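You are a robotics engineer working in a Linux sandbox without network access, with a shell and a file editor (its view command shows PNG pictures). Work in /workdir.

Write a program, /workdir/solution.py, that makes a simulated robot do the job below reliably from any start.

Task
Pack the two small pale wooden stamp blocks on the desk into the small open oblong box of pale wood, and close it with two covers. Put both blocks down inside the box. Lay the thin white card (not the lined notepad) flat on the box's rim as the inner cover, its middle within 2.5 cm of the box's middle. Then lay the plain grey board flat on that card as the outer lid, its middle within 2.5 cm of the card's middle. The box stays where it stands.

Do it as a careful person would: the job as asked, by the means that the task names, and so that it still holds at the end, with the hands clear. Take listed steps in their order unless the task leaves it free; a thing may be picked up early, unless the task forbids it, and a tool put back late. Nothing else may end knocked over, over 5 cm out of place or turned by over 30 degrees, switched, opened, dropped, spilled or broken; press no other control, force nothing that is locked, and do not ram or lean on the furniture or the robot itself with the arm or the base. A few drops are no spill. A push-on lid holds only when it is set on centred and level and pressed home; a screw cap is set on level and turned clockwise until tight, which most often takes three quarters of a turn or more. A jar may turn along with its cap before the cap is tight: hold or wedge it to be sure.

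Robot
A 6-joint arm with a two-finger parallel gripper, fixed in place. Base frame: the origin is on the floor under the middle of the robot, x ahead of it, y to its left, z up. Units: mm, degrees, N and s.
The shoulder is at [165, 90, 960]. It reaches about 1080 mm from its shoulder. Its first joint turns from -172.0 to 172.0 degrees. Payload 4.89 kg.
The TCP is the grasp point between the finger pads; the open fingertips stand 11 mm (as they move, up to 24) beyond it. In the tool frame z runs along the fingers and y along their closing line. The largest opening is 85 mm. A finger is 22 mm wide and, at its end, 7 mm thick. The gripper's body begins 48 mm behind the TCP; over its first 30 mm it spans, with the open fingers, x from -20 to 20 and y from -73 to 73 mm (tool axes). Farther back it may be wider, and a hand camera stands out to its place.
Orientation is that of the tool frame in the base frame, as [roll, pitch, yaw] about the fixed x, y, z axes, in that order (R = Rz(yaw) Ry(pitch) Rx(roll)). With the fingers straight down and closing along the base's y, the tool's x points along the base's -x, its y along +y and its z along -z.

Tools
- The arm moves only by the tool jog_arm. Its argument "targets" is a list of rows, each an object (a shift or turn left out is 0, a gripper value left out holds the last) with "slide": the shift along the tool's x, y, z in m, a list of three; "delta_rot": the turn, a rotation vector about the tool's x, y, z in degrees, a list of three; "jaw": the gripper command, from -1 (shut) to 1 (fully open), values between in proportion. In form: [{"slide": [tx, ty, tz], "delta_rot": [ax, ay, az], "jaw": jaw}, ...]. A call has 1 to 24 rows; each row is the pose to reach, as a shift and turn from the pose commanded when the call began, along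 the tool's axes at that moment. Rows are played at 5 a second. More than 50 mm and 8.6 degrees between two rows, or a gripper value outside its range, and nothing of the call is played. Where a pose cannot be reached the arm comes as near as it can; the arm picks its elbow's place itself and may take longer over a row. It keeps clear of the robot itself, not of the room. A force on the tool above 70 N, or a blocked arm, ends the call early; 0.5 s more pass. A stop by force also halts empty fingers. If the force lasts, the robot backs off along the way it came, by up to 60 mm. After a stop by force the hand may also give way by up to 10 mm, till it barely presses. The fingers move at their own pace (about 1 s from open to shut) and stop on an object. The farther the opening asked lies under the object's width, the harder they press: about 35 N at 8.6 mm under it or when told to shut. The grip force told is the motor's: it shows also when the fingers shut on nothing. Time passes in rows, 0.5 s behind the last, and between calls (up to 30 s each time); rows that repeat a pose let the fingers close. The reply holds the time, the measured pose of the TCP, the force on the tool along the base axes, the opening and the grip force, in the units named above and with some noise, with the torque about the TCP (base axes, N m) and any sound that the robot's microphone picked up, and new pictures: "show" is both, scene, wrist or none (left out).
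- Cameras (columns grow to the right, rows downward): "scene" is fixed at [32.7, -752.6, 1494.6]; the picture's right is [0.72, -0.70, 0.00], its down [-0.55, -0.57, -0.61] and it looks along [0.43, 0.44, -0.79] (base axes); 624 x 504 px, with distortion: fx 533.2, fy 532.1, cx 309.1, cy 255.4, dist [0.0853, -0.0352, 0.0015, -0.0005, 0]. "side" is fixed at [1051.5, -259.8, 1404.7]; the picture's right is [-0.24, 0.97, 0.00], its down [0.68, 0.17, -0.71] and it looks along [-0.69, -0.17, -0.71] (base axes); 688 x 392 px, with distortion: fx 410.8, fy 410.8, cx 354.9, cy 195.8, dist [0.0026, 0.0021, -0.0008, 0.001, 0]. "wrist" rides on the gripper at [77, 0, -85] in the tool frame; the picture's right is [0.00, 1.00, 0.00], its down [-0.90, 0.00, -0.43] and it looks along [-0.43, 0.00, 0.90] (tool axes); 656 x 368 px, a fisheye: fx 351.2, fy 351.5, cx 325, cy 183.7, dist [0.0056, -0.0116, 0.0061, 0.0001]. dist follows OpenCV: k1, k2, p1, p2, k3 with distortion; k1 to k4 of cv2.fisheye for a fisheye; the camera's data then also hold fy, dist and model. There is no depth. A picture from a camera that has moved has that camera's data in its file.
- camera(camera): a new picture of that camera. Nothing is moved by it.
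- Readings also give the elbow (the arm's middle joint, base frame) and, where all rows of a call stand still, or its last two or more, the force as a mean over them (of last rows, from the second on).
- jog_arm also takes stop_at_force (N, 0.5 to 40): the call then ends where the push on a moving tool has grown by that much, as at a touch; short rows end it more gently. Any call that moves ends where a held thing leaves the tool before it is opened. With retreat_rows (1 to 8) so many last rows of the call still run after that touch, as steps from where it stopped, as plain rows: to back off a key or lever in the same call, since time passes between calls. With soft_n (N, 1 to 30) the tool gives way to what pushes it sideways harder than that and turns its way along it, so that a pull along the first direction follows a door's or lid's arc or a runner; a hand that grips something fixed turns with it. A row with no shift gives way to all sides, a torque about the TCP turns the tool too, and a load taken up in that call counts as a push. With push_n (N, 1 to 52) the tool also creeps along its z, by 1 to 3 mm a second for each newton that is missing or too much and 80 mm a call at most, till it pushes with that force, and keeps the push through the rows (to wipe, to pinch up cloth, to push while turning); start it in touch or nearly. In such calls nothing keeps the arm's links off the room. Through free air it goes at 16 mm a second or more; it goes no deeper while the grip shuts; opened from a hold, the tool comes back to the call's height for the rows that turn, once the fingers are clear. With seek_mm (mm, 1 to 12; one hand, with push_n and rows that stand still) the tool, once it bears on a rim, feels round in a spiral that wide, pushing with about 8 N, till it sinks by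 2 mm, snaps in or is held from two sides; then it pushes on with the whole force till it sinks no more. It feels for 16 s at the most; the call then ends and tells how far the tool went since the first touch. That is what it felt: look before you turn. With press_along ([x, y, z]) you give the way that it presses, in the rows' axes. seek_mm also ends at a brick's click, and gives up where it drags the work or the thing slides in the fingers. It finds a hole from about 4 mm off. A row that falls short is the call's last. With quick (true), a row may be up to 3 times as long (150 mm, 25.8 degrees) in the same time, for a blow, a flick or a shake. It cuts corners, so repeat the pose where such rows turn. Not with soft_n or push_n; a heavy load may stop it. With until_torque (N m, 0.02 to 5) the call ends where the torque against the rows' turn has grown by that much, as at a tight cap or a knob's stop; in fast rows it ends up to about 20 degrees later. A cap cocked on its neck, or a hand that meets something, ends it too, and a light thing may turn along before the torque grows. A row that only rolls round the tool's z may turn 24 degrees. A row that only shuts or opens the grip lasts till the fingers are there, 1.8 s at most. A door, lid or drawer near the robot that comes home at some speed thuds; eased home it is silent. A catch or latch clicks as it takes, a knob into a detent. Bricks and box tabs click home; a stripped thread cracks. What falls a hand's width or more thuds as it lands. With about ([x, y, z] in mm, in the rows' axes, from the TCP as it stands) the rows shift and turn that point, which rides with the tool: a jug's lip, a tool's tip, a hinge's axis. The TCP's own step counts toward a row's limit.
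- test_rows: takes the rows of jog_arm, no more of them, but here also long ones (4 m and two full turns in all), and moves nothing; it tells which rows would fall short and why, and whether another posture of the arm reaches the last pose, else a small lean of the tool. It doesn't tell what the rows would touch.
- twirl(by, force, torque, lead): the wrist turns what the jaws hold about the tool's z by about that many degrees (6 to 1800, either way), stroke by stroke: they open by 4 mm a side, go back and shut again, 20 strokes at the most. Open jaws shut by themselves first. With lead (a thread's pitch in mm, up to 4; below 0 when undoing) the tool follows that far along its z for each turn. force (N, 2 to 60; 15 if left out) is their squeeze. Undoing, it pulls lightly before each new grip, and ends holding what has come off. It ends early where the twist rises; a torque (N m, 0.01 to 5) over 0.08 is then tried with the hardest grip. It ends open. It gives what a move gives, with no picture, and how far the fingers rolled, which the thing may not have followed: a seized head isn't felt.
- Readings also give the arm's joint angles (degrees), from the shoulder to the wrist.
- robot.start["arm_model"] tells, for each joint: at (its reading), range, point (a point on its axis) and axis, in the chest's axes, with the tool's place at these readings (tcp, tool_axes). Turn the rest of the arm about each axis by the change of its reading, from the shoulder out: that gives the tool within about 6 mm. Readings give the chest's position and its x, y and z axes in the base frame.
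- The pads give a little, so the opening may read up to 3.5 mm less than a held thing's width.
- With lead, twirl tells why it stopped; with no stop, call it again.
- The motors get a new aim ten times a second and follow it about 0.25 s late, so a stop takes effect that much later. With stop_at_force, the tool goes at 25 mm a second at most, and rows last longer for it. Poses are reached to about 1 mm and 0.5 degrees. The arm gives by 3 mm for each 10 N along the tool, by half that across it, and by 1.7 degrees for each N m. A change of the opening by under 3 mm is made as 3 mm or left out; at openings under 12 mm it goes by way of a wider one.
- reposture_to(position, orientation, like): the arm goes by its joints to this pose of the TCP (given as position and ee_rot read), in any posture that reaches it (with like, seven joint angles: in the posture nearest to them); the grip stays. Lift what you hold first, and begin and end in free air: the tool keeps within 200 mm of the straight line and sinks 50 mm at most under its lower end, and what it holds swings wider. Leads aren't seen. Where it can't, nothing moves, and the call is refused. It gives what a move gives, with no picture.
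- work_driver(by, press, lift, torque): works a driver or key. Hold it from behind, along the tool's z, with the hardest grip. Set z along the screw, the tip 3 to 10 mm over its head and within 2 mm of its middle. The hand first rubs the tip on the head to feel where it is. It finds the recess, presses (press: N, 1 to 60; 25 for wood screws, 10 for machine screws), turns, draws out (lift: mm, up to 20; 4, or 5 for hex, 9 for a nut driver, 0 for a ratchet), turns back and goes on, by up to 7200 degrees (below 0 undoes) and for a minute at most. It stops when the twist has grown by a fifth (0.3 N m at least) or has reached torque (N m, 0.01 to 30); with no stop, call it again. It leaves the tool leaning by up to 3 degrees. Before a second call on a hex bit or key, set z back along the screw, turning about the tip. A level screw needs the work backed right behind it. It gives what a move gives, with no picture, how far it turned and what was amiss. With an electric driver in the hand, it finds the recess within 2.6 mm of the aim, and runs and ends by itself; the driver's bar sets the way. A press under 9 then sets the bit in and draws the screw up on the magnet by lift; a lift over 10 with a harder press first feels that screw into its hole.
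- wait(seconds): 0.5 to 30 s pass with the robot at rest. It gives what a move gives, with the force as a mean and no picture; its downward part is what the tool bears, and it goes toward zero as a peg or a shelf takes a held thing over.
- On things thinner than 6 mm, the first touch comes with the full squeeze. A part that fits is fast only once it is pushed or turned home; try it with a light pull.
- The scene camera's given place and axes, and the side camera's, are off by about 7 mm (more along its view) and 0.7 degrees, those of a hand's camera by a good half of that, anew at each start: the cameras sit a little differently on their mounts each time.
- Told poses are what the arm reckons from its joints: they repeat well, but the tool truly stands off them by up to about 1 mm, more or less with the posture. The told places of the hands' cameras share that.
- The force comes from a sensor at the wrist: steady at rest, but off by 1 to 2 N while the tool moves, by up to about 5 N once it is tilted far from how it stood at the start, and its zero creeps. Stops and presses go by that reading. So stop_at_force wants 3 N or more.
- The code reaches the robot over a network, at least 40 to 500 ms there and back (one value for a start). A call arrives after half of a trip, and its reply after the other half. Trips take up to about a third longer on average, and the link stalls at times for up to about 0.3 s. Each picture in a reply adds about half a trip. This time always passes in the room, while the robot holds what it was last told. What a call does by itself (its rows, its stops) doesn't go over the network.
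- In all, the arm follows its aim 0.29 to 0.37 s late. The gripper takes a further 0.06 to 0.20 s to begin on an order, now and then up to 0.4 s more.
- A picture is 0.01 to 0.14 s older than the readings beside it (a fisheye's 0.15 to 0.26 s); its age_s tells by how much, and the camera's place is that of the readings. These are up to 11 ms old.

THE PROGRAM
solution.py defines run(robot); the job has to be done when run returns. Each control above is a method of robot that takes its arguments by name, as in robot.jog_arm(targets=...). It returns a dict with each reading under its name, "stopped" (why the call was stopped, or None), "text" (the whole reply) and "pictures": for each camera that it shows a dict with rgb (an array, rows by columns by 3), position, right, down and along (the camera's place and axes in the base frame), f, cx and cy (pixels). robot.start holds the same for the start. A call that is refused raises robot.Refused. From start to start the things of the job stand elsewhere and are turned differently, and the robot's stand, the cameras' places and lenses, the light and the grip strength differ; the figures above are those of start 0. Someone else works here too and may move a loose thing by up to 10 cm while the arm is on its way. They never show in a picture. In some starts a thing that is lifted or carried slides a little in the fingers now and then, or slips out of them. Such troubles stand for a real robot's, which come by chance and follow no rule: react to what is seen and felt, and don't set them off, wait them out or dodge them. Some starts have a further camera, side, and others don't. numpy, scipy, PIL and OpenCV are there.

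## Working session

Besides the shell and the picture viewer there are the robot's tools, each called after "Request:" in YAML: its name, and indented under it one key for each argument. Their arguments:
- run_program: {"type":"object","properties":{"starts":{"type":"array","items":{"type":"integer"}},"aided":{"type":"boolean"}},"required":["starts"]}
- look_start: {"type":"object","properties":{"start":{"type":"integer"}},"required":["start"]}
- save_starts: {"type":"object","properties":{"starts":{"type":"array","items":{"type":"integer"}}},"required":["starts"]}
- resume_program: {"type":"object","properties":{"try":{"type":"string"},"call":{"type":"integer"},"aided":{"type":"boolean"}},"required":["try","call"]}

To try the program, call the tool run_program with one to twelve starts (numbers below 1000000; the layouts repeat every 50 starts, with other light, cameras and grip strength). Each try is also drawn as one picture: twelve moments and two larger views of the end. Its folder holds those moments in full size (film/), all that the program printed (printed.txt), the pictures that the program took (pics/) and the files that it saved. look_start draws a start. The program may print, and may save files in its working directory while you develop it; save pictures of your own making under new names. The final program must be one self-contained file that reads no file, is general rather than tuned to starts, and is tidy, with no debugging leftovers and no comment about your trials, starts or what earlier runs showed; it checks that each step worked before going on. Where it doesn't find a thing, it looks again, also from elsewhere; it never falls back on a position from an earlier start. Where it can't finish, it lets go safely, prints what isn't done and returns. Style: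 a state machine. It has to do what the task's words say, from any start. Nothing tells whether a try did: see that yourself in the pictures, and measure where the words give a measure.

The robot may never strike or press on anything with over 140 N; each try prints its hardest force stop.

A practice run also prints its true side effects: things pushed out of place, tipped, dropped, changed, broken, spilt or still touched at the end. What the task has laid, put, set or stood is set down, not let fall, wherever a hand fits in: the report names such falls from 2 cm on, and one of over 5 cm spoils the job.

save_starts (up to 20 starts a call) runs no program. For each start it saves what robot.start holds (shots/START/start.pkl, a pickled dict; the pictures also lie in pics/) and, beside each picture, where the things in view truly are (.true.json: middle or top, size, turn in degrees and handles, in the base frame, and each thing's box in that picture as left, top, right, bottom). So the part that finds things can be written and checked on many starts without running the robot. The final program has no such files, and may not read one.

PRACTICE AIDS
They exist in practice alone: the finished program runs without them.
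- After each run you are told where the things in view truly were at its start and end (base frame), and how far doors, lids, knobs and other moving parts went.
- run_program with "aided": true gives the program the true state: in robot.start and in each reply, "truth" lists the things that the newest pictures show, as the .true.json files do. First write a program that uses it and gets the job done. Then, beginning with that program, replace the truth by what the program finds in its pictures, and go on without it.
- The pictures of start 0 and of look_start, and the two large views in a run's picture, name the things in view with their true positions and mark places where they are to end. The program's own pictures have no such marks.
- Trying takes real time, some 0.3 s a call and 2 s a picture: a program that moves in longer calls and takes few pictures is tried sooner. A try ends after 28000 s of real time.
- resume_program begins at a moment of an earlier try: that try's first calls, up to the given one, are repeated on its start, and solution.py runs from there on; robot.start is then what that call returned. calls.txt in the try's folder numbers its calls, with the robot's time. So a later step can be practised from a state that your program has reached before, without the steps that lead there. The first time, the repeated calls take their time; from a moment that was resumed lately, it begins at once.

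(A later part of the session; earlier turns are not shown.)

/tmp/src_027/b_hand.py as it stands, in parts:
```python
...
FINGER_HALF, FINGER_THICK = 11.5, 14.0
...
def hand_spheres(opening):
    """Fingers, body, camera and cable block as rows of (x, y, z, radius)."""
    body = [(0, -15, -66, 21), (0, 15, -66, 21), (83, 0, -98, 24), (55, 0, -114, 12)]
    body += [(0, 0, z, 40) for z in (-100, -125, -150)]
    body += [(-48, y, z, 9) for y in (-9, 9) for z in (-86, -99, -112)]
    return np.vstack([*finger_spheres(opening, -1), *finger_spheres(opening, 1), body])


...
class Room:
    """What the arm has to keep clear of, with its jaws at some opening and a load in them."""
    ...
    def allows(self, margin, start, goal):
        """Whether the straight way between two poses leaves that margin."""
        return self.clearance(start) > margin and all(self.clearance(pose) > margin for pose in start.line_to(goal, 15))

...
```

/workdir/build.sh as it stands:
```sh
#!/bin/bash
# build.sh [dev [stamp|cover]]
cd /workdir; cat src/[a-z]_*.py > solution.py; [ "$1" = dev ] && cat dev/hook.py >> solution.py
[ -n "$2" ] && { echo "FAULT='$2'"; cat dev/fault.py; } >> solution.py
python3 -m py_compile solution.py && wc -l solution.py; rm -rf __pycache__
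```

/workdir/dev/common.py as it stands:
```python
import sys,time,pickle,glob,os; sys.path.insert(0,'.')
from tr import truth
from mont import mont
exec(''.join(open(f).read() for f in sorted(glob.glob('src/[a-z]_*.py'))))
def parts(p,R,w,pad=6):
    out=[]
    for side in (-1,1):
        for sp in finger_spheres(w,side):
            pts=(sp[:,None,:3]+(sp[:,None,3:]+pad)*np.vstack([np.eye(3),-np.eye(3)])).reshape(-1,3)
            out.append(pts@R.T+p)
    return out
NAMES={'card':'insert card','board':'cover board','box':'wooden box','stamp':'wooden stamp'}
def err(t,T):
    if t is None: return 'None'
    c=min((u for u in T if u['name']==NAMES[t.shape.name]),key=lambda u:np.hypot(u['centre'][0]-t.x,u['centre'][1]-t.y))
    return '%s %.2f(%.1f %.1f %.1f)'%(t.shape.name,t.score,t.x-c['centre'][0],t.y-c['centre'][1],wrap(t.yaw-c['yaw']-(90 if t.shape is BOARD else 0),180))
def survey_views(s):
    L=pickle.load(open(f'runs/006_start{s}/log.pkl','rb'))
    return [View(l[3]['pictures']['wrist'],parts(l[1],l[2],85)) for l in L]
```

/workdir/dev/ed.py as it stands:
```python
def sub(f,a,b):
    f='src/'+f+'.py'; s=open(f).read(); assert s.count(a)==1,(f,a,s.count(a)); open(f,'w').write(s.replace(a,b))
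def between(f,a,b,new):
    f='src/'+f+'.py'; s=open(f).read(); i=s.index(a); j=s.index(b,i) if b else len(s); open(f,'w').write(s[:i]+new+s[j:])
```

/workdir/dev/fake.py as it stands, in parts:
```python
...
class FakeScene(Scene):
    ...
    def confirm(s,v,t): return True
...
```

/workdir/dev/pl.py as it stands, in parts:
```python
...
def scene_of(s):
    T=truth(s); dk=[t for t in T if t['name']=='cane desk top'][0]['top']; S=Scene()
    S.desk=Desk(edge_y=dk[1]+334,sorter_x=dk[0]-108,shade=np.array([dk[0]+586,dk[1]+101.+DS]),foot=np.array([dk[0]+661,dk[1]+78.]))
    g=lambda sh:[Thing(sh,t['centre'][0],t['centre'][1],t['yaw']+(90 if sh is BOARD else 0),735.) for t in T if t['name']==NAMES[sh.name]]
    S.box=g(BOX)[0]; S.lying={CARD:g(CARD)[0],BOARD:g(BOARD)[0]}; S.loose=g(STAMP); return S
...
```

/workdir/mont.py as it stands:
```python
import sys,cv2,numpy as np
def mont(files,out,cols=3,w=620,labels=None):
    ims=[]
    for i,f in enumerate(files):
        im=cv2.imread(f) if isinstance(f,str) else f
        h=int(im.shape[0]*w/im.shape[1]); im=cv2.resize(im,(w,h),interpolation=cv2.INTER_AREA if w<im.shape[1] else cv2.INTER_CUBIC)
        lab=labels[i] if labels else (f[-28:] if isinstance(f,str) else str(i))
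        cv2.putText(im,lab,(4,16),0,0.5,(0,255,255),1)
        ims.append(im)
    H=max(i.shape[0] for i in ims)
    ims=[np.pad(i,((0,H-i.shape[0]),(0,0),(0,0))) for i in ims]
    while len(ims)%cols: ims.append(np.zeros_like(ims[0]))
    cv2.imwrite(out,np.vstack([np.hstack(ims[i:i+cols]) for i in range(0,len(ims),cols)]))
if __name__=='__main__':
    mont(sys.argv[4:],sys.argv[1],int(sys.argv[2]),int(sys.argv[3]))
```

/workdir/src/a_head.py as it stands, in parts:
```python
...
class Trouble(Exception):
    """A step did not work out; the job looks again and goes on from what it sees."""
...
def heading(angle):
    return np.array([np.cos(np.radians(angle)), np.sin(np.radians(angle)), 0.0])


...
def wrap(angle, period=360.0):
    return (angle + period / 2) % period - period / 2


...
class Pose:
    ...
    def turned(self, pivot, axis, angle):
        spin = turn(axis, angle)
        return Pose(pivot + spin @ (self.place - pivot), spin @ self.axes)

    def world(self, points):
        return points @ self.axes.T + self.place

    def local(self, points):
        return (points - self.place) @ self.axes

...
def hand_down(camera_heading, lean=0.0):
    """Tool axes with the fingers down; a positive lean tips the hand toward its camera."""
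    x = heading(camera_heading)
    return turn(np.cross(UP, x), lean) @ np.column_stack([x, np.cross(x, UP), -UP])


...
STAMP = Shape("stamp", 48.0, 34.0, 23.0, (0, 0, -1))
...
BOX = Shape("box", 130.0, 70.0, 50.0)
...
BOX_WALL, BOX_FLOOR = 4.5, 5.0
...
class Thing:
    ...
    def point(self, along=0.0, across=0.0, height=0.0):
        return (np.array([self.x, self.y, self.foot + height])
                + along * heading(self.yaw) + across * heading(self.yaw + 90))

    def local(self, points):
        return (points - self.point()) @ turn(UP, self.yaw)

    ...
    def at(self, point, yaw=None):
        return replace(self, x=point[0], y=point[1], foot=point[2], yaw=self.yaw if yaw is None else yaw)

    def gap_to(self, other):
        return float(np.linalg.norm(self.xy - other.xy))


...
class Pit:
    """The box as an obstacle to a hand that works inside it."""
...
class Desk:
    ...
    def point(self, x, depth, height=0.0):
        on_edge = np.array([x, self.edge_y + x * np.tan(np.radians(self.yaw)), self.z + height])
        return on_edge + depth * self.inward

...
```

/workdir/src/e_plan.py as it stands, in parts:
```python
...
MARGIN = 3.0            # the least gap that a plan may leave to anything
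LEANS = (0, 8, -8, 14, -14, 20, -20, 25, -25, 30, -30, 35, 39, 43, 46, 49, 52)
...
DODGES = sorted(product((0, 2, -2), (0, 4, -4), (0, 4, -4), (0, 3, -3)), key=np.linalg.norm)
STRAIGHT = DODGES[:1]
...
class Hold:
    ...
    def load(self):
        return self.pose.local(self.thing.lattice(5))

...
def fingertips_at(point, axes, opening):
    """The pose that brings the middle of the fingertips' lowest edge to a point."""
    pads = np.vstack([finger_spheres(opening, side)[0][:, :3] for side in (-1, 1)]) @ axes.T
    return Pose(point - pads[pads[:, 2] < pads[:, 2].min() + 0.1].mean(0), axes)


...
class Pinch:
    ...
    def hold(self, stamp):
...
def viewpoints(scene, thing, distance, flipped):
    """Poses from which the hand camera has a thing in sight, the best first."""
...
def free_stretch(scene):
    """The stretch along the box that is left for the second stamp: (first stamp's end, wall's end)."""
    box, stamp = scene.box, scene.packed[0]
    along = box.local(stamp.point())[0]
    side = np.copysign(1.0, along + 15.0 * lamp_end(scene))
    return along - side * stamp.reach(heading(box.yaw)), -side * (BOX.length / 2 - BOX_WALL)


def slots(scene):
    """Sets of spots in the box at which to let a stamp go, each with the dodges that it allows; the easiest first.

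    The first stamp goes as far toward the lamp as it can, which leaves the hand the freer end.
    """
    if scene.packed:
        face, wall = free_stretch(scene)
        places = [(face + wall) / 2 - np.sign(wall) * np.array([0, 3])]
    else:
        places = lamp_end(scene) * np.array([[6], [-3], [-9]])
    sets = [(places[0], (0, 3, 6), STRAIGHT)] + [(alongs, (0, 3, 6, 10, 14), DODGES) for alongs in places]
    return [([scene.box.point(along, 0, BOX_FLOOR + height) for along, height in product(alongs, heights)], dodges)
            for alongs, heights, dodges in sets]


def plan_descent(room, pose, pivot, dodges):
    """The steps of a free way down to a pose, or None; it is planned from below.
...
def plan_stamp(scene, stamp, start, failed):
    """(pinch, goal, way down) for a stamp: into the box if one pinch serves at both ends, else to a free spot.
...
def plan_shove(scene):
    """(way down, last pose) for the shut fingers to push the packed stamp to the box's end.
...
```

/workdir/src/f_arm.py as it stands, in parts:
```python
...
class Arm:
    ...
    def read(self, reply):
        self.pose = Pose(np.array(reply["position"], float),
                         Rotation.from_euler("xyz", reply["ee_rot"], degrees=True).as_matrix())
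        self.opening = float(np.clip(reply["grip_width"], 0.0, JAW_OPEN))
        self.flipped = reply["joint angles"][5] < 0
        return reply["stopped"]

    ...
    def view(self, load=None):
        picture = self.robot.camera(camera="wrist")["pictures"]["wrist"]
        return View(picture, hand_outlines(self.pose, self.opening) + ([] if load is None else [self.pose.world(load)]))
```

View /workdir/v/a.png

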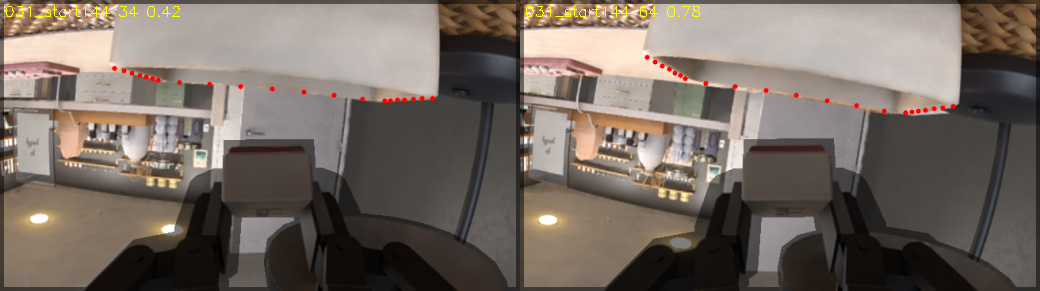

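```bash
cd /workdir && export OMP_NUM_THREADS=1 && python3 - <<'E'
exec(open('dev/ed.py').read())
between('g_job','        view = self.arm.view(self.hold and self.hold.load())','    def feel_height','''        if all(old.gap_to(thing) >= 5 for old in self.doubted):
            self.doubted.append(thing)
            if not self.scene.confirm(self.arm.view(self.hold and self.hold.load()), thing):
                return False
            self.doubted.pop()
        return True

''')
f='e_plan'
between(f,'SHOVE_TILTS = (','TAKE_OPENING','''SHOVES = ((8, 0, 0), (12, 0, 0), (8, 0, 12), (8, 0, 24), (8, 9, 24), (8, 18, 24), (8, 9, 30), (8, 18, 30), (12, 9, 24))
''')
between(f,'def plan_shove','def edge_hold','''def plan_shove(scene):
    """(way down, last pose) for the shut fingers to push the packed stamp to the box's end.

    A shove is the fingertips' height and the hand's tilt at its start and at its end: under
    the lamp the hand tips back as it pushes, and the tips have to go that much farther.
    """
    box, stamp = scene.box, scene.packed[0]
    face, wall = free_stretch(scene)
    side, room = -np.sign(wall), Room([scene.desk, Pit(box), *scene.loose], 0.0)
    extent = STAMP.width if abs(wrap(stamp.yaw - box.yaw, 180)) > 45 else STAMP.length
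    last = BOX.length / 2 - BOX_WALL - 3.5 - extent - FINGER_THICK
    for (height, *tilts), lean, aim, gap in product(SHOVES, LEANS, (90, -90), (7.0, 4.5, 1.0)):
        axes = hand_down(box.yaw + aim, lean)
        centred = (FINGER_HALF * np.sign(lean) * axes[0:2, 0] @ heading(box.yaw + aim)[:2]
                   - 20 * np.tan(np.radians(lean))) * heading(box.yaw + aim)
        spots = [box.point(along + side * tilt / 6, 0, BOX_FLOOR + height + tilt / 8) + centred
                 for along, tilt in zip((face - side * (FINGER_THICK + gap), side * last), tilts)]
        start, end = (fingertips_at(spot, axes, 0.0).turned(spot, heading(box.yaw + 90), -side * tilt)
                      for spot, tilt in zip(spots, tilts))
        way = room.allows(MARGIN, end, start) and plan_descent(room, start, spots[0], DODGES if tilts[1] else STRAIGHT)
        if way:
            return way, end
    raise Trouble("the fingers cannot get into the box")


''')
E
cat > /tmp/u9.py <<'E'
exec(open('/workdir/dev/pl.py').read().split('if __na'+'me__')[0])
for s,ds in ((44,0),(44,-4),(44,4),(22,0),(21,0)):
  out=[]
  for along,yaw in ((6,0),(-3,0),(-6,4),(-9,0),(-11,4),(-13,0),(28,4)):
    S=scene_of(s); box=S.box; S.desk.shade=S.desk.shade+[ds,0]
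    S.packed=[S.loose.pop().at(box.point(along,0,5),box.yaw+90+yaw)]
    t0=time.time()
    try:
        way,end=plan_shove(S); A,C=heading(box.yaw),heading(box.yaw+90)
        f=lambda p:'%d'%round(np.degrees(np.arcsin(p.axes[:,2]@A)))
        low=end.world(hand_spheres(0)[:30,:3])[:,2].min()-740
        out.append('%d:t%s-%s l%d h%d'%(along,f(way[-1]),f(end),round(np.degrees(np.arcsin(-end.axes[:,2]@C))),round(low)))
    except Trouble: out.append('%d:FAIL'%along)
  print(s,ds,*out,sep=' | ')
E
time python3 /tmp/u9.py
```

```text
44 | 0 | 6:t0-23 l14 h8 | -3:t0-24 l8 h8 | -6:t0-24 l8 h8 | -9:t0-24 l8 h8 | -11:FAIL | -13:FAIL | 28:t8-22 l20 h8
44 | -4 | 6:t0-22 l20 h8 | -3:t0-23 l14 h8 | -6:t0-23 l14 h8 | -9:FAIL | -11:FAIL | -13:FAIL | 28:t17-23 l14 h8
44 | 4 | 6:t0-23 l14 h8 | -3:t0-24 l0 h8 | -6:t0-24 l-8 h11 | -9:t0-24 l0 h8 | -11:FAIL | -13:FAIL | 28:t9-23 l14 h8
22 | 0 | 6:t0-0 l20 h8 | -3:t0-0 l20 h8 | -6:t0-0 l20 h12 | -9:t0-0 l20 h12 | -11:FAIL | -13:FAIL | 28:t0-0 l35 h8
21 | 0 | 6:t0-0 l20 h8 | -3:t0-0 l20 h8 | -6:t0-0 l20 h12 | -9:t0-0 l20 h12 | -11:FAIL | -13:FAIL | 28:t0-0 l20 h8
real	0m19.275s
user	0m18.850s
sys	0m0.044s
```

```bash
cd /workdir && export OMP_NUM_THREADS=1 && for r in 031_start94 031_start144 030_start221 030_start222; do grep -h '  desk' runs/$r/log.txt | sed 's/.*shade=/shade=/' | cut -c1-70; grep -h 'packed stamp' runs/$r/log.txt | head -1; done; sed -i 's/np.array(\[\[6\], \[-3\], \[-9\]\])/np.array([[6], [-3], [-7]])/' src/e_plan.py && cat > /tmp/u10.py <<'E'
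exec(open('/workdir/dev/pl.py').read().split('if __na'+'me__')[0])
for ds in ((0,0),(-2,0),(-4,0),(-6,0),(-8,0),(0,4),(-3,4),(0,-4)):
    S=scene_of(44); box=S.box; S.desk.shade=S.desk.shade+ds
    st=max(S.loose,key=lambda t:t.y); t0=time.time()
    P,g,w=plan_stamp(S,st,viewpoints(S,st,200,False)[0],[])
    print(ds,P.lean,box.local(g.point()).round(),'%.0fs'%(time.time()-t0))
E
python3 /tmp/u10.py
```

```text
shade=array([ 689.70741686, -694.7653492 ]), foot=array([ 763.20741686
  packed stamp@(601,-676,740,y90) s1.00 e(0.8 -0.3 -5.0)
shade=array([ 686.75098089, -695.04325212]), foot=array([ 760.25098089
  packed stamp@(589,-676,739,y95) s1.00 e(-1.7 0.2 -0.1)
shade=array([ 638.70120019, -696.02931711]), foot=array([ 710.70120019
  packed stamp@(529,-641,739,y95) s0.97 e(0.9 -0.4 0.0)
shade=array([ 686.37684894, -594.38329537]), foot=array([ 758.37684894
  packed stamp@(566,-568,739,y95) s1.00 e(0.1 2.9 0.0)
(0, 0) 43 [-3.  0. 19.] 3s
(-2, 0) 43 [-7.  0. 19.] 4s
(-4, 0) 43 [-7.  0. 19.] 5s
(-6, 0) 0 [-253.   27.    0.] 4s
(-8, 0) 0 [-253.   27.    0.] 4s
(0, 4) 43 [-7.  0. 19.] 5s
(-3, 4) 0 [-253.   27.    0.] 4s
(0, -4) 43 [-3.  0. 19.] 4s
```

```bash
cd /workdir && export OMP_NUM_THREADS=1 && ./build.sh && python3 dev/lint.py && time python3 dev/fake.py 'list(range(0,50))+list(range(700,760))' 0.04 2>&1 | cut -c1-230
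```

```text
1820 solution.py
once: ['numpy', 'map_desk', 'survey', 'check_box', 'make_room', 'take_stamp', 'put_stamp', 'slide_cover', 'take_cover', 'lay_cover', 'check_cover', 'retake_cover', 'recover']
long [] trailing []
[]
728 FAIL stop@map_desk drop@put_stamp !take_stamp:the hand cannot get at a stamp x9 stop@check_box | states 52 9s Not done: second stamp in the box, card on the box, board on the card.
753 FAIL !take_stamp:the hand cannot get at a stamp x8 stop@survey x2 stop@take_stamp | states 44 9s Not done: second stamp in the box, card on the box, board on the card.
108 of 110
real	5m59.567s
user	11m49.919s
sys	0m0.170s
```

```bash
cd /workdir && export OMP_NUM_THREADS=1 && python3 dev/fk.py 728,753 0.04 | cut -c1-330
```

```text
728 False stop@map_desk drop@put_stamp !take_stamp:the hand cannot get at a stamp x9 stop@check_box TAKE_STAMP: the hand cannot get at a stamp
   MD R S CB TS PS R S CB TS PS CB MR CB TS R S CB TS R S CB TS R S CB
   shade [ 685. -698.] edge -458 sorter -10 box(740,-540,y4) card(566,-564,y0) board(115,-647,y90) stamp(695,-617,y259) stamp(704,-540,y94)
   23.0(257,-530,y-71) q2 l0 sk0->(735,-541,740) 23.0(345,-665,y65) q0 l0 sk0->(735,-541,740)

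753 False !take_stamp:the hand cannot get at a stamp x8 stop@survey x2 stop@take_stamp TAKE_STAMP: the hand cannot get at a stamp
   MD CB TS PS CB MR CB TS R S CB TS R S CB TS R S R S R S CB TS R S
   shade [ 736. -646.] edge -412 sorter 38 box(732,-494,y5) card(512,-476,y3) board(257,-500,y85) stamp(699,-584,y147) stamp(695,-494,y95)
   23.0(452,-611,y150) q0 l0 sk0->(727,-494,740)
```

```bash
cd /workdir && rm -rf dev/src_032 && cp -r src dev/src_032 && cp solution.py dev/solution_032.py && sed -n 1,22p src/e_plan.py && grep -c 'truth\|dev hook' solution.py; ls runs | grep -o 'start[0-9]*' | sort -u | sed 's/start//' | sort -n | tr '\n' ' '
```

```text
# ---------------------------------------------------------------- planning

MARGIN = 3.0            # the least gap that a plan may leave to anything
LEANS = (0, 8, -8, 14, -14, 20, -20, 25, -25, 30, -30, 35, 39, 43, 46, 49, 52)
APPROACH = 65.0         # how far before its work the hand lines up
CARRY_DEPTH = 110.0     # how far behind the desk's edge a stamp is carried
RELEASE = 5.0           # by how much the jaws open to let a stamp go
SLOT = STAMP.width + RELEASE + 2 * FINGER_THICK + 8.0    # the length of box needed to set a stamp down
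RUNG = 5.0              # the height of one step of a way down
DODGES = sorted(product((0, 2, -2), (0, 4, -4), (0, 4, -4), (0, 3, -3)), key=np.linalg.norm)
STRAIGHT = DODGES[:1]
SHOVES = ((8, 0, 0), (12, 0, 0), (8, 0, 12), (8, 0, 24), (8, 9, 24), (8, 18, 24), (8, 9, 30), (8, 18, 30), (12, 9, 24))
TAKE_OPENING = 30.0
OVERHANG, BITE = 26.0, 15.0     # how far a cover is slid over the edge, and how much of it is gripped
SWINGS = (0, 7, -7, 14, -14)    # of the level hand from square to the cover's edge
LONGEST_SLIDE = 150.0           # a cover is looked at again after that far


@dataclass(frozen=True)
class Hold:
0
0 1 2 3 4 5 6 7 8 9 10 11 12 13 14 15 16 17 18 19 20 21 22 23 24 25 26 27 28 29 30 31 32 33 34 35 36 39 40 41 42 43 44 45 46 47 48 49 50 51 52 53 54 55 56 57 58 59 60 61 62 63 64 65 66 67 68 69 70 71 72 73 74 75 76 77 78 79 80 81 82 83 84 85 86 87 88 89 94 100 101 102 103 104 105 106 107 108 109 110 111 112 113 114 115 116 117 118 119 120 121 122 123 124 125 126 127 128 129 139 144 153 159 171 172 189 221 222 
```

Request:
run_program:
  starts: [194,90,91,92,93,95,96,97,98,99]

```text
start 194: the program ran to its end; ended at 590 s after 208 calls; force stops 0; side effects: none; picture: runs/032_start194/film.png
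truly, at the start (base frame, mm): wooden stamp middle [558.0, -926.0, 746.0], turned 74.0 degrees; wooden box middle [594.0, -676.0, 760.0], turned 5.0 degrees; wooden stamp middle [345.0, -705.0, 746.0], turned 12.0 degrees; insert card middle [448.0, -530.0, 735.0], turned 0.0 degrees; cane desk top top [100.0, -795.0, 735.0], turned 0.0 degrees; cover board middle [243.0, -525.0, 737.0], turned 0.0 degrees
truly, at the end (base frame, mm): wooden stamp middle [570.0, -678.0, 751.0], turned 95.0 degrees; wooden box middle [594.0, -676.0, 760.0], turned 5.0 degrees; wooden stamp middle [629.0, -673.0, 751.0], turned 92.0 degrees; insert card middle [595.0, -671.0, 785.0], turned 5.0 degrees; cane desk top top [100.0, -795.0, 735.0], turned 0.0 degrees; cover board middle [593.0, -668.0, 788.0], turned 5.0 degrees; desk lamp shade middle [686.0, -694.0, 923.0], turned to -0.0 degrees (shut 0.0, open 50.0)
truly, parts that move: desk lamp shade turns from 0 (shut) to 50 (open) degrees: -0 at the start, -0 to -0 on the way, -0 at the end; desk lamp button slides from 0 (shut) to 2 (open) mm: -0 at the start, -0 to -0 on the way, -0 at the end; keyboard delete key slides from 0 (shut) to 2 (open) mm: -0 at the start, -0 to -0 on the way, -0 at the end; keyboard dash key slides from 0 (shut) to 2 (open) mm: -0 at the start, -0 to -0 on the way, -0 at the end; keyboard zero key slides from 0 (shut) to 2 (open) mm: -0 at the start, -0 to -0 on the way, -0 at the end; keyboard enter key slides from 0 (shut) to 2 (open) mm: -0 at the start, -0 to -0 on the way, -0 at the end; keyboard p key slides from 0 (shut) to 2 (open) mm: -0 at the start, -0 to -0 on the way, -0 at the end; keyboard nine key slides from 0 (shut) to 2 (open) mm: -0 at the start, -0 to -0 on the way, -0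 at the end
PUT_STAMP: the box does not show in its place
TAKE_STAMP: the arm was stopped: stopped in row 8: the held thing left the tool; the commanded pose is now the measured one
Done.

start 90: the program ran to its end; ended at 336 s after 124 calls; force stops 0; side effects: none; picture: runs/032_start90/film.png
truly, at the start (base frame, mm): wooden stamp middle [653.0, -444.0, 746.0], turned -81.0 degrees; wooden box middle [651.0, -527.0, 760.0], turned 5.0 degrees; wooden stamp middle [485.0, -609.0, 746.0], turned 164.0 degrees; insert card middle [468.0, -499.0, 735.0], turned 0.0 degrees; cane desk top top [150.0, -745.0, 735.0], turned 0.0 degrees; cover board middle [217.0, -486.0, 737.0], turned 0.0 degrees; file folder middle [18.0, -594.0, 987.0], turned -3.0 degrees; file folder middle [2.0, -599.0, 984.0], turned -3.0 degrees; spiral notebook middle [-14.0, -603.0, 977.0], turned -3.0 degrees; sketchbook middle [-30.0, -609.0, 962.0], turned -3.0 degrees; journal middle [-46.0, -609.0, 962.0], turned -3.0 degrees; planner middle [-72.0, -607.0, 959.0], turned -3.0 degrees; file folder middle [-145.0, -588.0, 987.0], turned -3.0 degrees; book middle [-120.0, -620.0, 944.0], turned -3.0 degrees; padded envelope middle [-160.0, -588.0, 984.0], turned -3.0 degrees; acrylic file sorter middle [-115.0, -585.0, 862.0], turned -3.0 degrees
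truly, at the end (base frame, mm): wooden stamp middle [630.0, -528.0, 751.0], turned -85.0 degrees; wooden box middle [651.0, -527.0, 760.0], turned 5.0 degrees; wooden stamp middle [689.0, -523.0, 751.0], turned 96.0 degrees; insert card middle [651.0, -521.0, 785.0], turned 5.0 degrees; cane desk top top [150.0, -745.0, 735.0], turned 0.0 degrees; cover board middle [649.0, -517.0, 788.0], turned 5.0 degrees; desk lamp shade middle [736.0, -644.0, 923.0], turned to -0.0 degrees (shut 0.0, open 50.0)
truly, parts that move: desk lamp shade turns from 0 (shut) to 50 (open) degrees: -0 at the start, -0 to -0 on the way, -0 at the end; keyboard delete key slides from 0 (shut) to 2 (open) mm: -0 at the start, -0 to -0 on the way, -0 at the end; keyboard zero key slides from 0 (shut) to 2 (open) mm: -0 at the start, -0 to -0 on the way, -0 at the end; keyboard dash key slides from 0 (shut) to 2 (open) mm: -0 at the start, -0 to -0 on the way, -0 at the end; keyboard nine key slides from 0 (shut) to 2 (open) mm: -0 at the start, -0 to -0 on the way, -0 at the end; keyboard p key slides from 0 (shut) to 2 (open) mm: -0 at the start, -0 to -0 on the way, -0 at the end; keyboard eight key slides from 0 (shut) to 2 (open) mm: -0 at the start, -0 to -0 on the way, -0 at the end; keyboard enter key slides from 0 (shut) to 2 (open) mm: -0 at the start, -0 to -0 on the way, -0 at the end
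Done.

start 91: the program ran to its end; ended at 341 s after 132 calls; force stops 0; side effects: none; picture: runs/032_start91/film.png
truly, at the start (base frame, mm): wooden stamp middle [422.0, -572.0, 746.0], turned 32.0 degrees; wooden box middle [682.0, -526.0, 760.0], turned 5.0 degrees; wooden stamp middle [582.0, -666.0, 746.0], turned 175.0 degrees; insert card middle [524.0, -462.0, 735.0], turned 0.0 degrees; cane desk top top [100.0, -745.0, 735.0], turned 0.0 degrees; cover board middle [228.0, -550.0, 737.0], turned 0.0 degrees; file folder middle [-32.0, -594.0, 987.0], turned -3.0 degrees; file folder middle [-48.0, -599.0, 984.0], turned -3.0 degrees; spiral notebook middle [-64.0, -603.0, 977.0], turned -3.0 degrees; sketchbook middle [-80.0, -609.0, 962.0], turned -3.0 degrees; journal middle [-96.0, -609.0, 962.0], turned -3.0 degrees; planner middle [-122.0, -607.0, 959.0], turned -3.0 degrees; file folder middle [-195.0, -588.0, 987.0], turned -3.0 degrees; padded envelope middle [-210.0, -588.0, 984.0], turned -3.0 degrees; spiral notebook middle [-225.0, -587.0, 973.0], turned -3.0 degrees; acrylic file sorter middle [-165.0, -585.0, 862.0], turned -3.0 degrees
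truly, at the end (base frame, mm): wooden stamp middle [643.0, -528.0, 751.0], turned 94.0 degrees; wooden box middle [682.0, -526.0, 760.0], turned 5.0 degrees; wooden stamp middle [703.0, -525.0, 751.0], turned 95.0 degrees; insert card middle [680.0, -521.0, 785.0], turned 5.0 degrees; cane desk top top [100.0, -745.0, 735.0], turned 0.0 degrees; cover board middle [680.0, -517.0, 788.0], turned 5.0 degrees; desk lamp shade middle [686.0, -644.0, 923.0], turned to -0.0 degrees (shut 0.0, open 50.0)
truly, parts that move: desk lamp shade turns from 0 (shut) to 50 (open) degrees: -0 at the start, -0 to -0 on the way, -0 at the end; desk lamp button slides from 0 (shut) to 2 (open) mm: -0 at the start, -0 to -0 on the way, -0 at the end; keyboard delete key slides from 0 (shut) to 2 (open) mm: -0 at the start, -0 to -0 on the way, -0 at the end; keyboard zero key slides from 0 (shut) to 2 (open) mm: -0 at the start, -0 to -0 on the way, -0 at the end; keyboard dash key slides from 0 (shut) to 2 (open) mm: -0 at the start, -0 to -0 on the way, -0 at the end; keyboard enter key slides from 0 (shut) to 2 (open) mm: -0 at the start, -0 to -0 on the way, -0 at the end; keyboard p key slides from 0 (shut) to 2 (open) mm: -0 at the start, -0 to -0 on the way, -0 at the end; keyboard nine key slides from 0 (shut) to 2 (open) mm: -0 at the start, -0 to -0 on the way, -0 at the end
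Done.

start 92: the program ran to its end; ended at 449 s after 163 calls; force stops 0; side effects: none; picture: runs/032_start92/film.png
truly, at the start (base frame, mm): wooden stamp middle [408.0, -657.0, 746.0], turned 67.0 degrees; wooden box middle [614.0, -521.0, 760.0], turned 5.0 degrees; wooden stamp middle [168.0, -620.0, 746.0], turned -62.0 degrees; insert card middle [355.0, -556.0, 735.0], turned 0.0 degrees; cane desk top top [50.0, -745.0, 735.0], turned 0.0 degrees; cover board middle [61.0, -514.0, 737.0], turned 0.0 degrees; file folder middle [-82.0, -594.0, 987.0], turned -3.0 degrees; file folder middle [-98.0, -599.0, 984.0], turned -3.0 degrees; spiral notebook middle [-114.0, -603.0, 977.0], turned -3.0 degrees; sketchbook middle [-130.0, -609.0, 962.0], turned -3.0 degrees; journal middle [-146.0, -609.0, 962.0], turned -3.0 degrees; planner middle [-172.0, -607.0, 959.0], turned -3.0 degrees; book middle [-196.0, -621.0, 942.0], turned -3.0 degrees; book middle [-220.0, -620.0, 944.0], turned -3.0 degrees; acrylic file sorter middle [-215.0, -585.0, 862.0], turned -3.0 degrees; file folder middle [-245.0, -588.0, 987.0], turned -3.0 degrees
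truly, at the end (base frame, mm): wooden stamp middle [597.0, -524.0, 751.0], turned 95.0 degrees; wooden box middle [615.0, -521.0, 760.0], turned 5.0 degrees; wooden stamp middle [654.0, -516.0, 751.0], turned 96.0 degrees; insert card middle [615.0, -514.0, 785.0], turned 6.0 degrees; cover board middle [617.0, -508.0, 788.0], turned 6.0 degrees; desk lamp shade middle [636.0, -644.0, 923.0], turned to -0.0 degrees (shut 0.0, open 50.0)
truly, parts that move: desk lamp shade turns from 0 (shut) to 50 (open) degrees: -0 at the start, -0 to -0 on the way, -0 at the end; desk lamp button slides from 0 (shut) to 2 (open) mm: -0 at the start, -0 to -0 on the way, -0 at the end; keyboard delete key slides from 0 (shut) to 2 (open) mm: -0 at the start, -0 to -0 on the way, -0 at the end; keyboard zero key slides from 0 (shut) to 2 (open) mm: -0 at the start, -0 to -0 on the way, -0 at the end; keyboard nine key slides from 0 (shut) to 2 (open) mm: -0 at the start, -0 to -0 on the way, -0 at the end; keyboard eight key slides from 0 (shut) to 2 (open) mm: -0 at the start, -0 to -0 on the way, -0 at the end; keyboard dash key slides from 0 (shut) to 2 (open) mm: -0 at the start, -0 to -0 on the way, -0 at the end; keyboard p key slides from 0 (shut) to 2 (open) mm: -0 at the start, -0 to -0 on the way, -0 at the end
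Done.

start 93: the program ran to its end; ended at 378 s after 132 calls; force stops 0; side effects: none; picture: runs/032_start93/film.png
truly, at the start (base frame, mm): wooden stamp middle [613.0, -581.0, 746.0], turned 138.0 degrees; wooden box middle [796.0, -494.0, 760.0], turned 5.0 degrees; wooden stamp middle [369.0, -653.0, 746.0], turned 61.0 degrees; insert card middle [390.0, -531.0, 735.0], turned 0.0 degrees; cane desk top top [150.0, -745.0, 735.0], turned 0.0 degrees; cover board middle [133.0, -488.0, 737.0], turned 0.0 degrees; file folder middle [18.0, -594.0, 987.0], turned -3.0 degrees; file folder middle [2.0, -599.0, 984.0], turned -3.0 degrees; spiral notebook middle [-14.0, -603.0, 977.0], turned -3.0 degrees; desk lamp shade middle [736.0, -644.0, 923.0], turned to -0.0 degrees (shut 0.0, open 50.0)
truly, at the end (base frame, mm): wooden stamp middle [815.0, -492.0, 751.0], turned 95.0 degrees; wooden box middle [796.0, -494.0, 760.0], turned 5.0 degrees; wooden stamp middle [757.0, -496.0, 751.0], turned 94.0 degrees; insert card middle [797.0, -492.0, 785.0], turned 5.0 degrees; cover board middle [796.0, -488.0, 788.0], turned 5.0 degrees; desk lamp shade middle [736.0, -644.0, 923.0], turned to -0.0 degrees (shut 0.0, open 50.0)
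truly, parts that move: desk lamp shade turns from 0 (shut) to 50 (open) degrees: -0 at the start, -0 to -0 on the way, -0 at the end; desk lamp button slides from 0 (shut) to 2 (open) mm: -0 at the start, -0 to -0 on the way, -0 at the end; keyboard delete key slides from 0 (shut) to 2 (open) mm: -0 at the start, -0 to -0 on the way, -0 at the end; keyboard dash key slides from 0 (shut) to 2 (open) mm: -0 at the start, -0 to -0 on the way, -0 at the end; keyboard zero key slides from 0 (shut) to 2 (open) mm: -0 at the start, -0 to -0 on the way, -0 at the end; keyboard nine key slides from 0 (shut) to 2 (open) mm: -0 at the start, -0 to -0 on the way, -0 at the end; keyboard p key slides from 0 (shut) to 2 (open) mm: -0 at the start, -0 to -0 on the way, -0 at the end; keyboard enter key slides from 0 (shut) to 2 (open) mm: -0 at the start, -0 to -0 on the way, -0 at the end
Done.

start 95: the program ran to its end; ended at 394 s after 158 calls; force stops 0; side effects: none; picture: runs/032_start95/film.png
truly, at the start (base frame, mm): wooden stamp middle [623.0, -587.0, 746.0], turned -16.0 degrees; wooden box middle [769.0, -436.0, 760.0], turned 5.0 degrees; wooden stamp middle [220.0, -596.0, 746.0], turned 21.0 degrees; insert card middle [468.0, -478.0, 735.0], turned 0.0 degrees; cane desk top top [100.0, -695.0, 735.0], turned 0.0 degrees; cover board middle [150.0, -461.0, 737.0], turned 0.0 degrees; file folder middle [-32.0, -544.0, 987.0], turned -3.0 degrees; file folder middle [-48.0, -549.0, 984.0], turned -3.0 degrees; spiral notebook middle [-64.0, -553.0, 977.0], turned -3.0 degrees; sketchbook middle [-80.0, -559.0, 962.0], turned -3.0 degrees; journal middle [-96.0, -559.0, 962.0], turned -3.0 degrees; planner middle [-122.0, -557.0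, 959.0], turned -3.0 degrees; book middle [-146.0, -571.0, 942.0], turned -3.0 degrees; book middle [-170.0, -570.0, 944.0], turned -3.0 degrees; file folder middle [-195.0, -538.0, 987.0], turned -3.0 degrees; padded envelope middle [-210.0, -538.0, 984.0], turned -3.0 degrees
truly, at the end (base frame, mm): wooden stamp middle [788.0, -435.0, 751.0], turned -87.0 degrees; wooden box middle [769.0, -436.0, 760.0], turned 5.0 degrees; wooden stamp middle [732.0, -438.0, 751.0], turned 93.0 degrees; insert card middle [768.0, -432.0, 785.0], turned 9.0 degrees; cane desk top top [100.0, -695.0, 735.0], turned 0.0 degrees; cover board middle [768.0, -428.0, 788.0], turned 8.0 degrees; desk lamp shade middle [686.0, -594.0, 923.0], turned to -0.0 degrees (shut 0.0, open 50.0)
truly, parts that move: desk lamp shade turns from 0 (shut) to 50 (open) degrees: -0 at the start, -0 to -0 on the way, -0 at the end; desk lamp button slides from 0 (shut) to 2 (open) mm: -0 at the start, -0 to -0 on the way, -0 at the end; keyboard delete key slides from 0 (shut) to 2 (open) mm: -0 at the start, -0 to -0 on the way, -0 at the end; keyboard zero key slides from 0 (shut) to 2 (open) mm: -0 at the start, -0 to -0 on the way, -0 at the end; keyboard dash key slides from 0 (shut) to 2 (open) mm: -0 at the start, -0 to -0 on the way, -0 at the end; keyboard nine key slides from 0 (shut) to 2 (open) mm: -0 at the start, -0 to -0 on the way, -0 at the end; keyboard eight key slides from 0 (shut) to 2 (open) mm: -0 at the start, -0 to -0 on the way, -0 at the end; keyboard p key slides from 0 (shut) to 2 (open) mm: -0 at the start, -0 to -0 on the way, -0 at the end
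Done.

start 96: the program ran to its end; ended at 305 s after 123 calls; force stops 0; side effects: none; picture: runs/032_start96/film.png
truly, at the start (base frame, mm): wooden stamp middle [585.0, -535.0, 746.0], turned 78.0 degrees; wooden box middle [692.0, -448.0, 760.0], turned 5.0 degrees; wooden stamp middle [367.0, -562.0, 746.0], turned 168.0 degrees; insert card middle [522.0, -414.0, 735.0], turned 0.0 degrees; cane desk top top [150.0, -695.0, 735.0], turned 0.0 degrees; cover board middle [360.0, -440.0, 737.0], turned 0.0 degrees
truly, at the end (base frame, mm): wooden stamp middle [673.0, -449.0, 751.0], turned 95.0 degrees; wooden box middle [692.0, -448.0, 760.0], turned 5.0 degrees; wooden stamp middle [730.0, -443.0, 751.0], turned 96.0 degrees; insert card middle [692.0, -442.0, 785.0], turned 5.0 degrees; cane desk top top [150.0, -695.0, 735.0], turned 0.0 degrees; cover board middle [693.0, -443.0, 788.0], turned 9.0 degrees; desk lamp shade middle [736.0, -594.0, 923.0], turned to -0.0 degrees (shut 0.0, open 50.0)
truly, parts that move: desk lamp shade turns from 0 (shut) to 50 (open) degrees: -0 at the start, -0 to -0 on the way, -0 at the end; desk lamp button slides from 0 (shut) to 2 (open) mm: -0 at the start, -0 to -0 on the way, -0 at the end; keyboard delete key slides from 0 (shut) to 2 (open) mm: -0 at the start, -0 to -0 on the way, -0 at the end; keyboard dash key slides from 0 (shut) to 2 (open) mm: -0 at the start, -0 to -0 on the way, -0 at the end; keyboard zero key slides from 0 (shut) to 2 (open) mm: -0 at the start, -0 to -0 on the way, -0 at the end; keyboard enter key slides from 0 (shut) to 2 (open) mm: -0 at the start, -0 to -0 on the way, -0 at the end; keyboard p key slides from 0 (shut) to 2 (open) mm: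 -0 at the start, -0 to -0 on the way, -0 at the end; keyboard nine key slides from 0 (shut) to 2 (open) mm: -0 at the start, -0 to -0 on the way, -0 at the end
Done.

start 97: the program ran to its end; ended at 353 s after 134 calls; force stops 0; side effects: none; picture: runs/032_start97/film.png
truly, at the start (base frame, mm): wooden stamp middle [620.0, -598.0, 746.0], turned -94.0 degrees; wooden box middle [812.0, -464.0, 760.0], turned 5.0 degrees; wooden stamp middle [637.0, -535.0, 746.0], turned 159.0 degrees; insert card middle [503.0, -438.0, 735.0], turned 0.0 degrees; cane desk top top [150.0, -695.0, 735.0], turned 0.0 degrees; cover board middle [175.0, -528.0, 737.0], turned 0.0 degrees; file folder middle [18.0, -544.0, 987.0], turned -3.0 degrees; file folder middle [2.0, -549.0, 984.0], turned -3.0 degrees; spiral notebook middle [-14.0, -553.0, 977.0], turned -3.0 degrees; keyboard delete key middle [276.0, -839.0, 754.0], slid to -0.0 (shut 0.0, open 2.0); desk mat middle [290.0, -835.0, 736.0], turned -1.0 degrees; keyboard zero key middle [231.0, -840.0, 754.0], slid to -0.0 (shut 0.0, open 2.0); journal middle [-46.0, -559.0, 962.0], turned -3.0 degrees; keyboard nine key middle [207.0, -840.0, 754.0], slid to -0.0 (shut 0.0, open 2.0); keyboard dash key middle [277.0, -860.0, 754.0], slid to -0.0 (shut 0.0, open 2.0); keyboard eight key middle [184.0, -840.0, 754.0], slid to -0.0 (shut 0.0, open 2.0)
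truly, at the end (base frame, mm): wooden stamp middle [772.0, -466.0, 751.0], turned -86.0 degrees; wooden box middle [812.0, -464.0, 760.0], turned 5.0 degrees; wooden stamp middle [831.0, -463.0, 751.0], turned 95.0 degrees; insert card middle [810.0, -458.0, 785.0], turned 9.0 degrees; cane desk top top [150.0, -695.0, 735.0], turned 0.0 degrees; cover board middle [809.0, -453.0, 788.0], turned 9.0 degrees; desk lamp shade middle [736.0, -594.0, 923.0], turned to -0.0 degrees (shut 0.0, open 50.0)
truly, parts that move: keyboard delete key slides from 0 (shut) to 2 (open) mm: -0 at the start, -0 to -0 on the way, -0 at the end; keyboard zero key slides from 0 (shut) to 2 (open) mm: -0 at the start, -0 to -0 on the way, -0 at the end; keyboard nine key slides from 0 (shut) to 2 (open) mm: -0 at the start, -0 to -0 on the way, -0 at the end; keyboard dash key slides from 0 (shut) to 2 (open) mm: -0 at the start, -0 to -0 on the way, -0 at the end; keyboard eight key slides from 0 (shut) to 2 (open) mm: -0 at the start, -0 to -0 on the way, -0 at the end; desk lamp shade turns from 0 (shut) to 50 (open) degrees: -0 at the start, -0 to -0 on the way, -0 at the end; desk lamp button slides from 0 (shut) to 2 (open) mm: -0 at the start, -0 to -0 on the way, -0 at the end; keyboard enter key slides from 0 (shut) to 2 (open) mm: -0 at the start, -0 to -0 on the way, -0 at the end
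Done.

start 98: the program ran to its end; ended at 381 s after 146 calls; force stops 0; side effects: none; picture: runs/032_start98/film.png
truly, at the start (base frame, mm): wooden stamp middle [442.0, -557.0, 746.0], turned 86.0 degrees; wooden box middle [790.0, -527.0, 760.0], turned 5.0 degrees; wooden stamp middle [564.0, -621.0, 746.0], turned 63.0 degrees; insert card middle [596.0, -512.0, 735.0], turned 0.0 degrees; cane desk top top [150.0, -745.0, 735.0], turned 0.0 degrees; cover board middle [326.0, -576.0, 737.0], turned 0.0 degrees; file folder middle [18.0, -594.0, 987.0], turned -3.0 degrees; file folder middle [2.0, -599.0, 984.0], turned -3.0 degrees; spiral notebook middle [-14.0, -603.0, 977.0], turned -3.0 degrees; sketchbook middle [-30.0, -609.0, 962.0], turned -3.0 degrees; journal middle [-46.0, -609.0, 962.0], turned -3.0 degrees; planner middle [-72.0, -607.0, 959.0], turned -3.0 degrees; book middle [-120.0, -620.0, 944.0], turned -3.0 degrees; file folder middle [-145.0, -588.0, 987.0], turned -3.0 degrees; padded envelope middle [-160.0, -588.0, 984.0], turned -3.0 degrees; spiral notebook middle [-175.0, -587.0, 973.0], turned -3.0 degrees
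truly, at the end (base frame, mm): wooden stamp middle [752.0, -531.0, 751.0], turned 94.0 degrees; wooden box middle [790.0, -527.0, 760.0], turned 5.0 degrees; wooden stamp middle [811.0, -525.0, 751.0], turned 95.0 degrees; insert card middle [789.0, -520.0, 785.0], turned 5.0 degrees; cane desk top top [150.0, -745.0, 735.0], turned 0.0 degrees; cover board middle [790.0, -514.0, 788.0], turned 5.0 degrees; desk lamp shade middle [736.0, -644.0, 923.0], turned to -0.0 degrees (shut 0.0, open 50.0)
truly, parts that move: desk lamp shade turns from 0 (shut) to 50 (open) degrees: -0 at the start, -0 to -0 on the way, -0 at the end; desk lamp button slides from 0 (shut) to 2 (open) mm: -0 at the start, -0 to -0 on the way, -0 at the end; keyboard delete key slides from 0 (shut) to 2 (open) mm: -0 at the start, -0 to -0 on the way, -0 at the end; keyboard dash key slides from 0 (shut) to 2 (open) mm: -0 at the start, -0 to -0 on the way, -0 at the end; keyboard zero key slides from 0 (shut) to 2 (open) mm: -0 at the start, -0 to -0 on the way, -0 at the end; keyboard enter key slides from 0 (shut) to 2 (open) mm: -0 at the start, -0 to -0 on the way, -0 at the end; keyboard p key slides from 0 (shut) to 2 (open) mm: -0 at the start, -0 to -0 on the way, -0 at the end; keyboard nine key slides from 0 (shut) to 2 (open) mm: -0 at the start, -0 to -0 on the way, -0 at the end
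TAKE_STAMP: the fingers did not close on the stamp
Done.

start 99: the program ran to its end; ended at 365 s after 123 calls; force stops 0; side effects: none; picture: runs/032_start99/film.png
truly, at the start (base frame, mm): wooden stamp middle [602.0, -590.0, 746.0], turned -54.0 degrees; wooden box middle [756.0, -464.0, 760.0], turned 5.0 degrees; wooden stamp middle [466.0, -611.0, 746.0], turned 86.0 degrees; insert card middle [441.0, -428.0, 735.0], turned 0.0 degrees; cane desk top top [100.0, -695.0, 735.0], turned 0.0 degrees; cover board middle [288.0, -501.0, 737.0], turned 0.0 degrees
truly, at the end (base frame, mm): wooden stamp middle [776.0, -462.0, 751.0], turned -85.0 degrees; wooden box middle [756.0, -464.0, 760.0], turned 5.0 degrees; wooden stamp middle [717.0, -467.0, 751.0], turned 94.0 degrees; insert card middle [753.0, -459.0, 785.0], turned 5.0 degrees; cane desk top top [100.0, -695.0, 735.0], turned 0.0 degrees; cover board middle [753.0, -455.0, 788.0], turned 9.0 degrees; desk lamp shade middle [686.0, -594.0, 923.0], turned to -0.0 degrees (shut 0.0, open 50.0)
truly, parts that move: desk lamp shade turns from 0 (shut) to 50 (open) degrees: -0 at the start, -0 to -0 on the way, -0 at the end; desk lamp button slides from 0 (shut) to 2 (open) mm: -0 at the start, -0 to -0 on the way, -0 at the end; keyboard delete key slides from 0 (shut) to 2 (open) mm: -0 at the start, -0 to -0 on the way, -0 at the end; keyboard dash key slides from 0 (shut) to 2 (open) mm: -0 at the start, -0 to -0 on the way, -0 at the end; keyboard enter key slides from 0 (shut) to 2 (open) mm: -0 at the start, -0 to -0 on the way, -0 at the end; keyboard zero key slides from 0 (shut) to 2 (open) mm: -0 at the start, -0 to -0 on the way, -0 at the end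; keyboard p key slides from 0 (shut) to 2 (open) mm: -0 at the start, -0 to -0 on the way, -0 at the end; keyboard nine key slides from 0 (shut) to 2 (open) mm: -0 at the start, -0 to -0 on the way, -0 at the end
Done.
```

View /workdir/runs/032_start194/film.png

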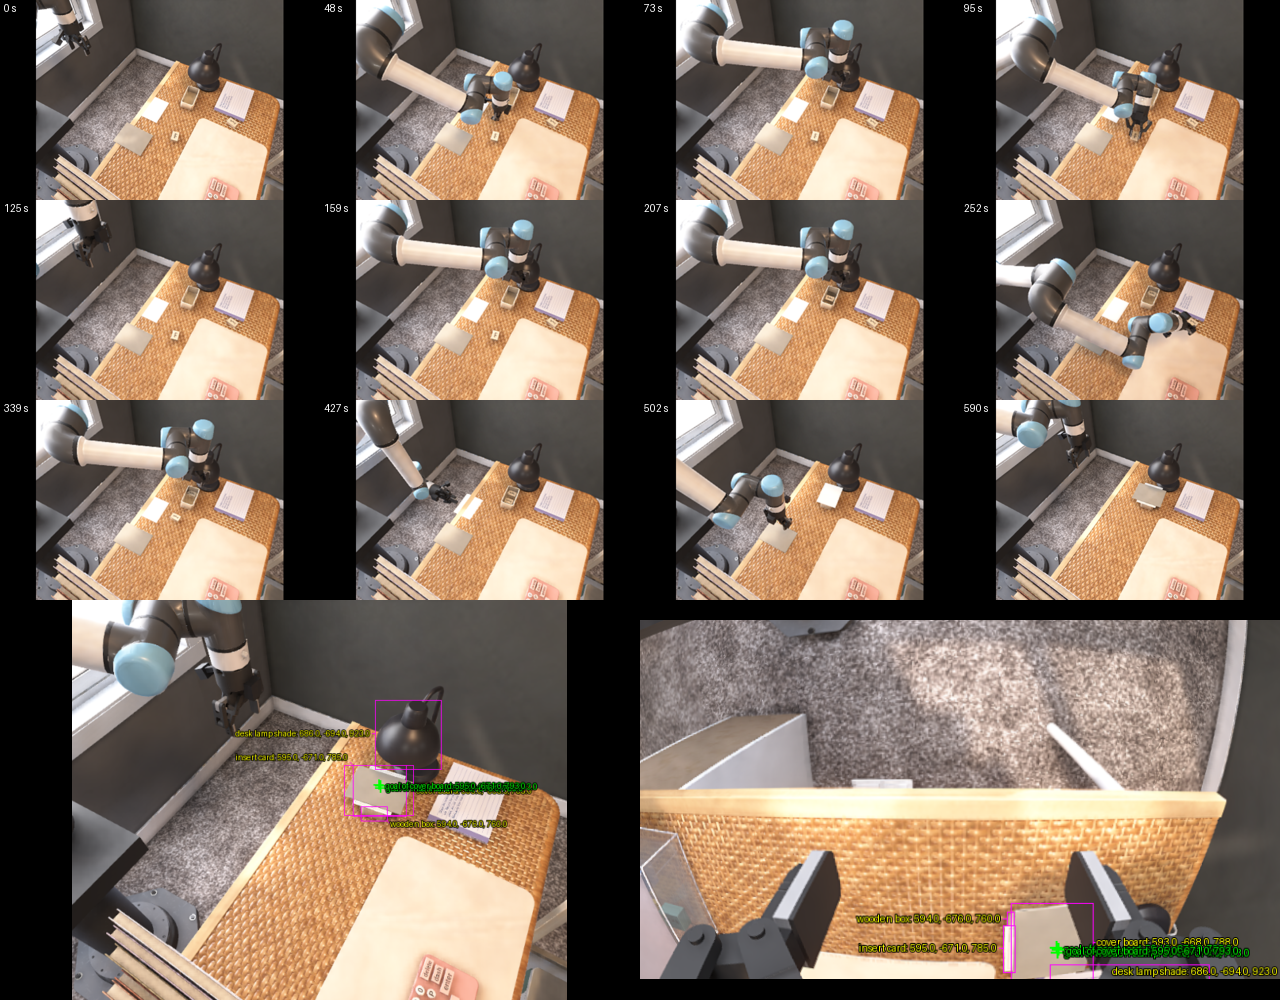

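```bash
cd /workdir && ls runs/032_start98 runs/032_start98/pics | head -12; head -5 runs/032_start98/calls.txt | cut -c1-200; sed -n 24,80p runs/032_start98/calls.txt | cut -c1-110 | grep -n camera
```

```text
runs/032_start98:
calls.txt
film
film.png
pics
printed.txt
solution.py

runs/032_start98/pics:
000_scene.json
000_scene.png
000_side.json
1 1.7 s jog_arm
2 4.2 s jog_arm
3 7.8 s jog_arm
4 7.9 s camera
5 10.3 s jog_arm
2:25 71.3 s camera
5:28 76.5 s camera
11:34 89.7 s camera
17:40 104.7 s camera
25:48 129.0 s camera
27:50 133.9 s camera
30:53 140.9 s camera
38:61 158.7 s camera
40:63 161.2 s camera
42:65 163.8 s camera
44:67 167.5 s camera
46:69 171.8 s camera
48:71 190.0 s camera
50:73 194.7 s camera
53:76 199.0 s camera
```

```bash
cd /workdir && sed -n 48,62p runs/032_start98/calls.txt | cut -c1-160; ls runs/032_start98/pics | grep png | tr '\n' ' '; python3 - <<'E'
import sys,glob,cv2; sys.path.insert(0,'.')
from mont import mont
calls=[int(l.split()[0]) for l in open('runs/032_start98/calls.txt') if 'camera' in l]
F=sorted(f for f in glob.glob('runs/032_start98/pics/*_wrist.png') if '000_' not in f)
print(len(calls),len(F))
pick=[(c,f) for c,f in zip(calls,F) if c in (50,53,73,76)]
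mont([cv2.imread(f) for c,f in pick],'v/a.png',2,520,['#%d'%c for c,f in pick])
E
```

```text
48 129.0 s camera
49 133.8 s jog_arm
50 133.9 s camera
51 136.2 s jog_arm
52 140.8 s jog_arm
53 140.9 s camera
54 142.1 s jog_arm
55 145.6 s jog_arm
56 147.6 s jog_arm
57 149.5 s jog_arm
58 153.1 s jog_arm
59 157.4 s jog_arm
60 158.6 s jog_arm
61 158.7 s camera
62 161.1 s jog_arm
000_scene.png 000_side.png 000_wrist.png 005_wrist.png 007_wrist.png 010_wrist.png 012_wrist.png 022_wrist.png 024_wrist.png 027_wrist.png 030_wrist.png 032_wrist.png 036_wrist.png 044_wrist.png 052_wrist.png 063_wrist.png 066_wrist.png 069_wrist.png 080_wrist.png 082_wrist.png 084_wrist.png 087_wrist.png 089_wrist.png 092_wrist.png 094_wrist.png 097_wrist.png 105_wrist.png 112_wrist.png 114_wrist.png 120_wrist.png 124_wrist.png 130_wrist.png 145_wrist.png 147_wrist.png 152_wrist.png 157_wrist.png 163_wrist.png 176_wrist.png 35 35
```

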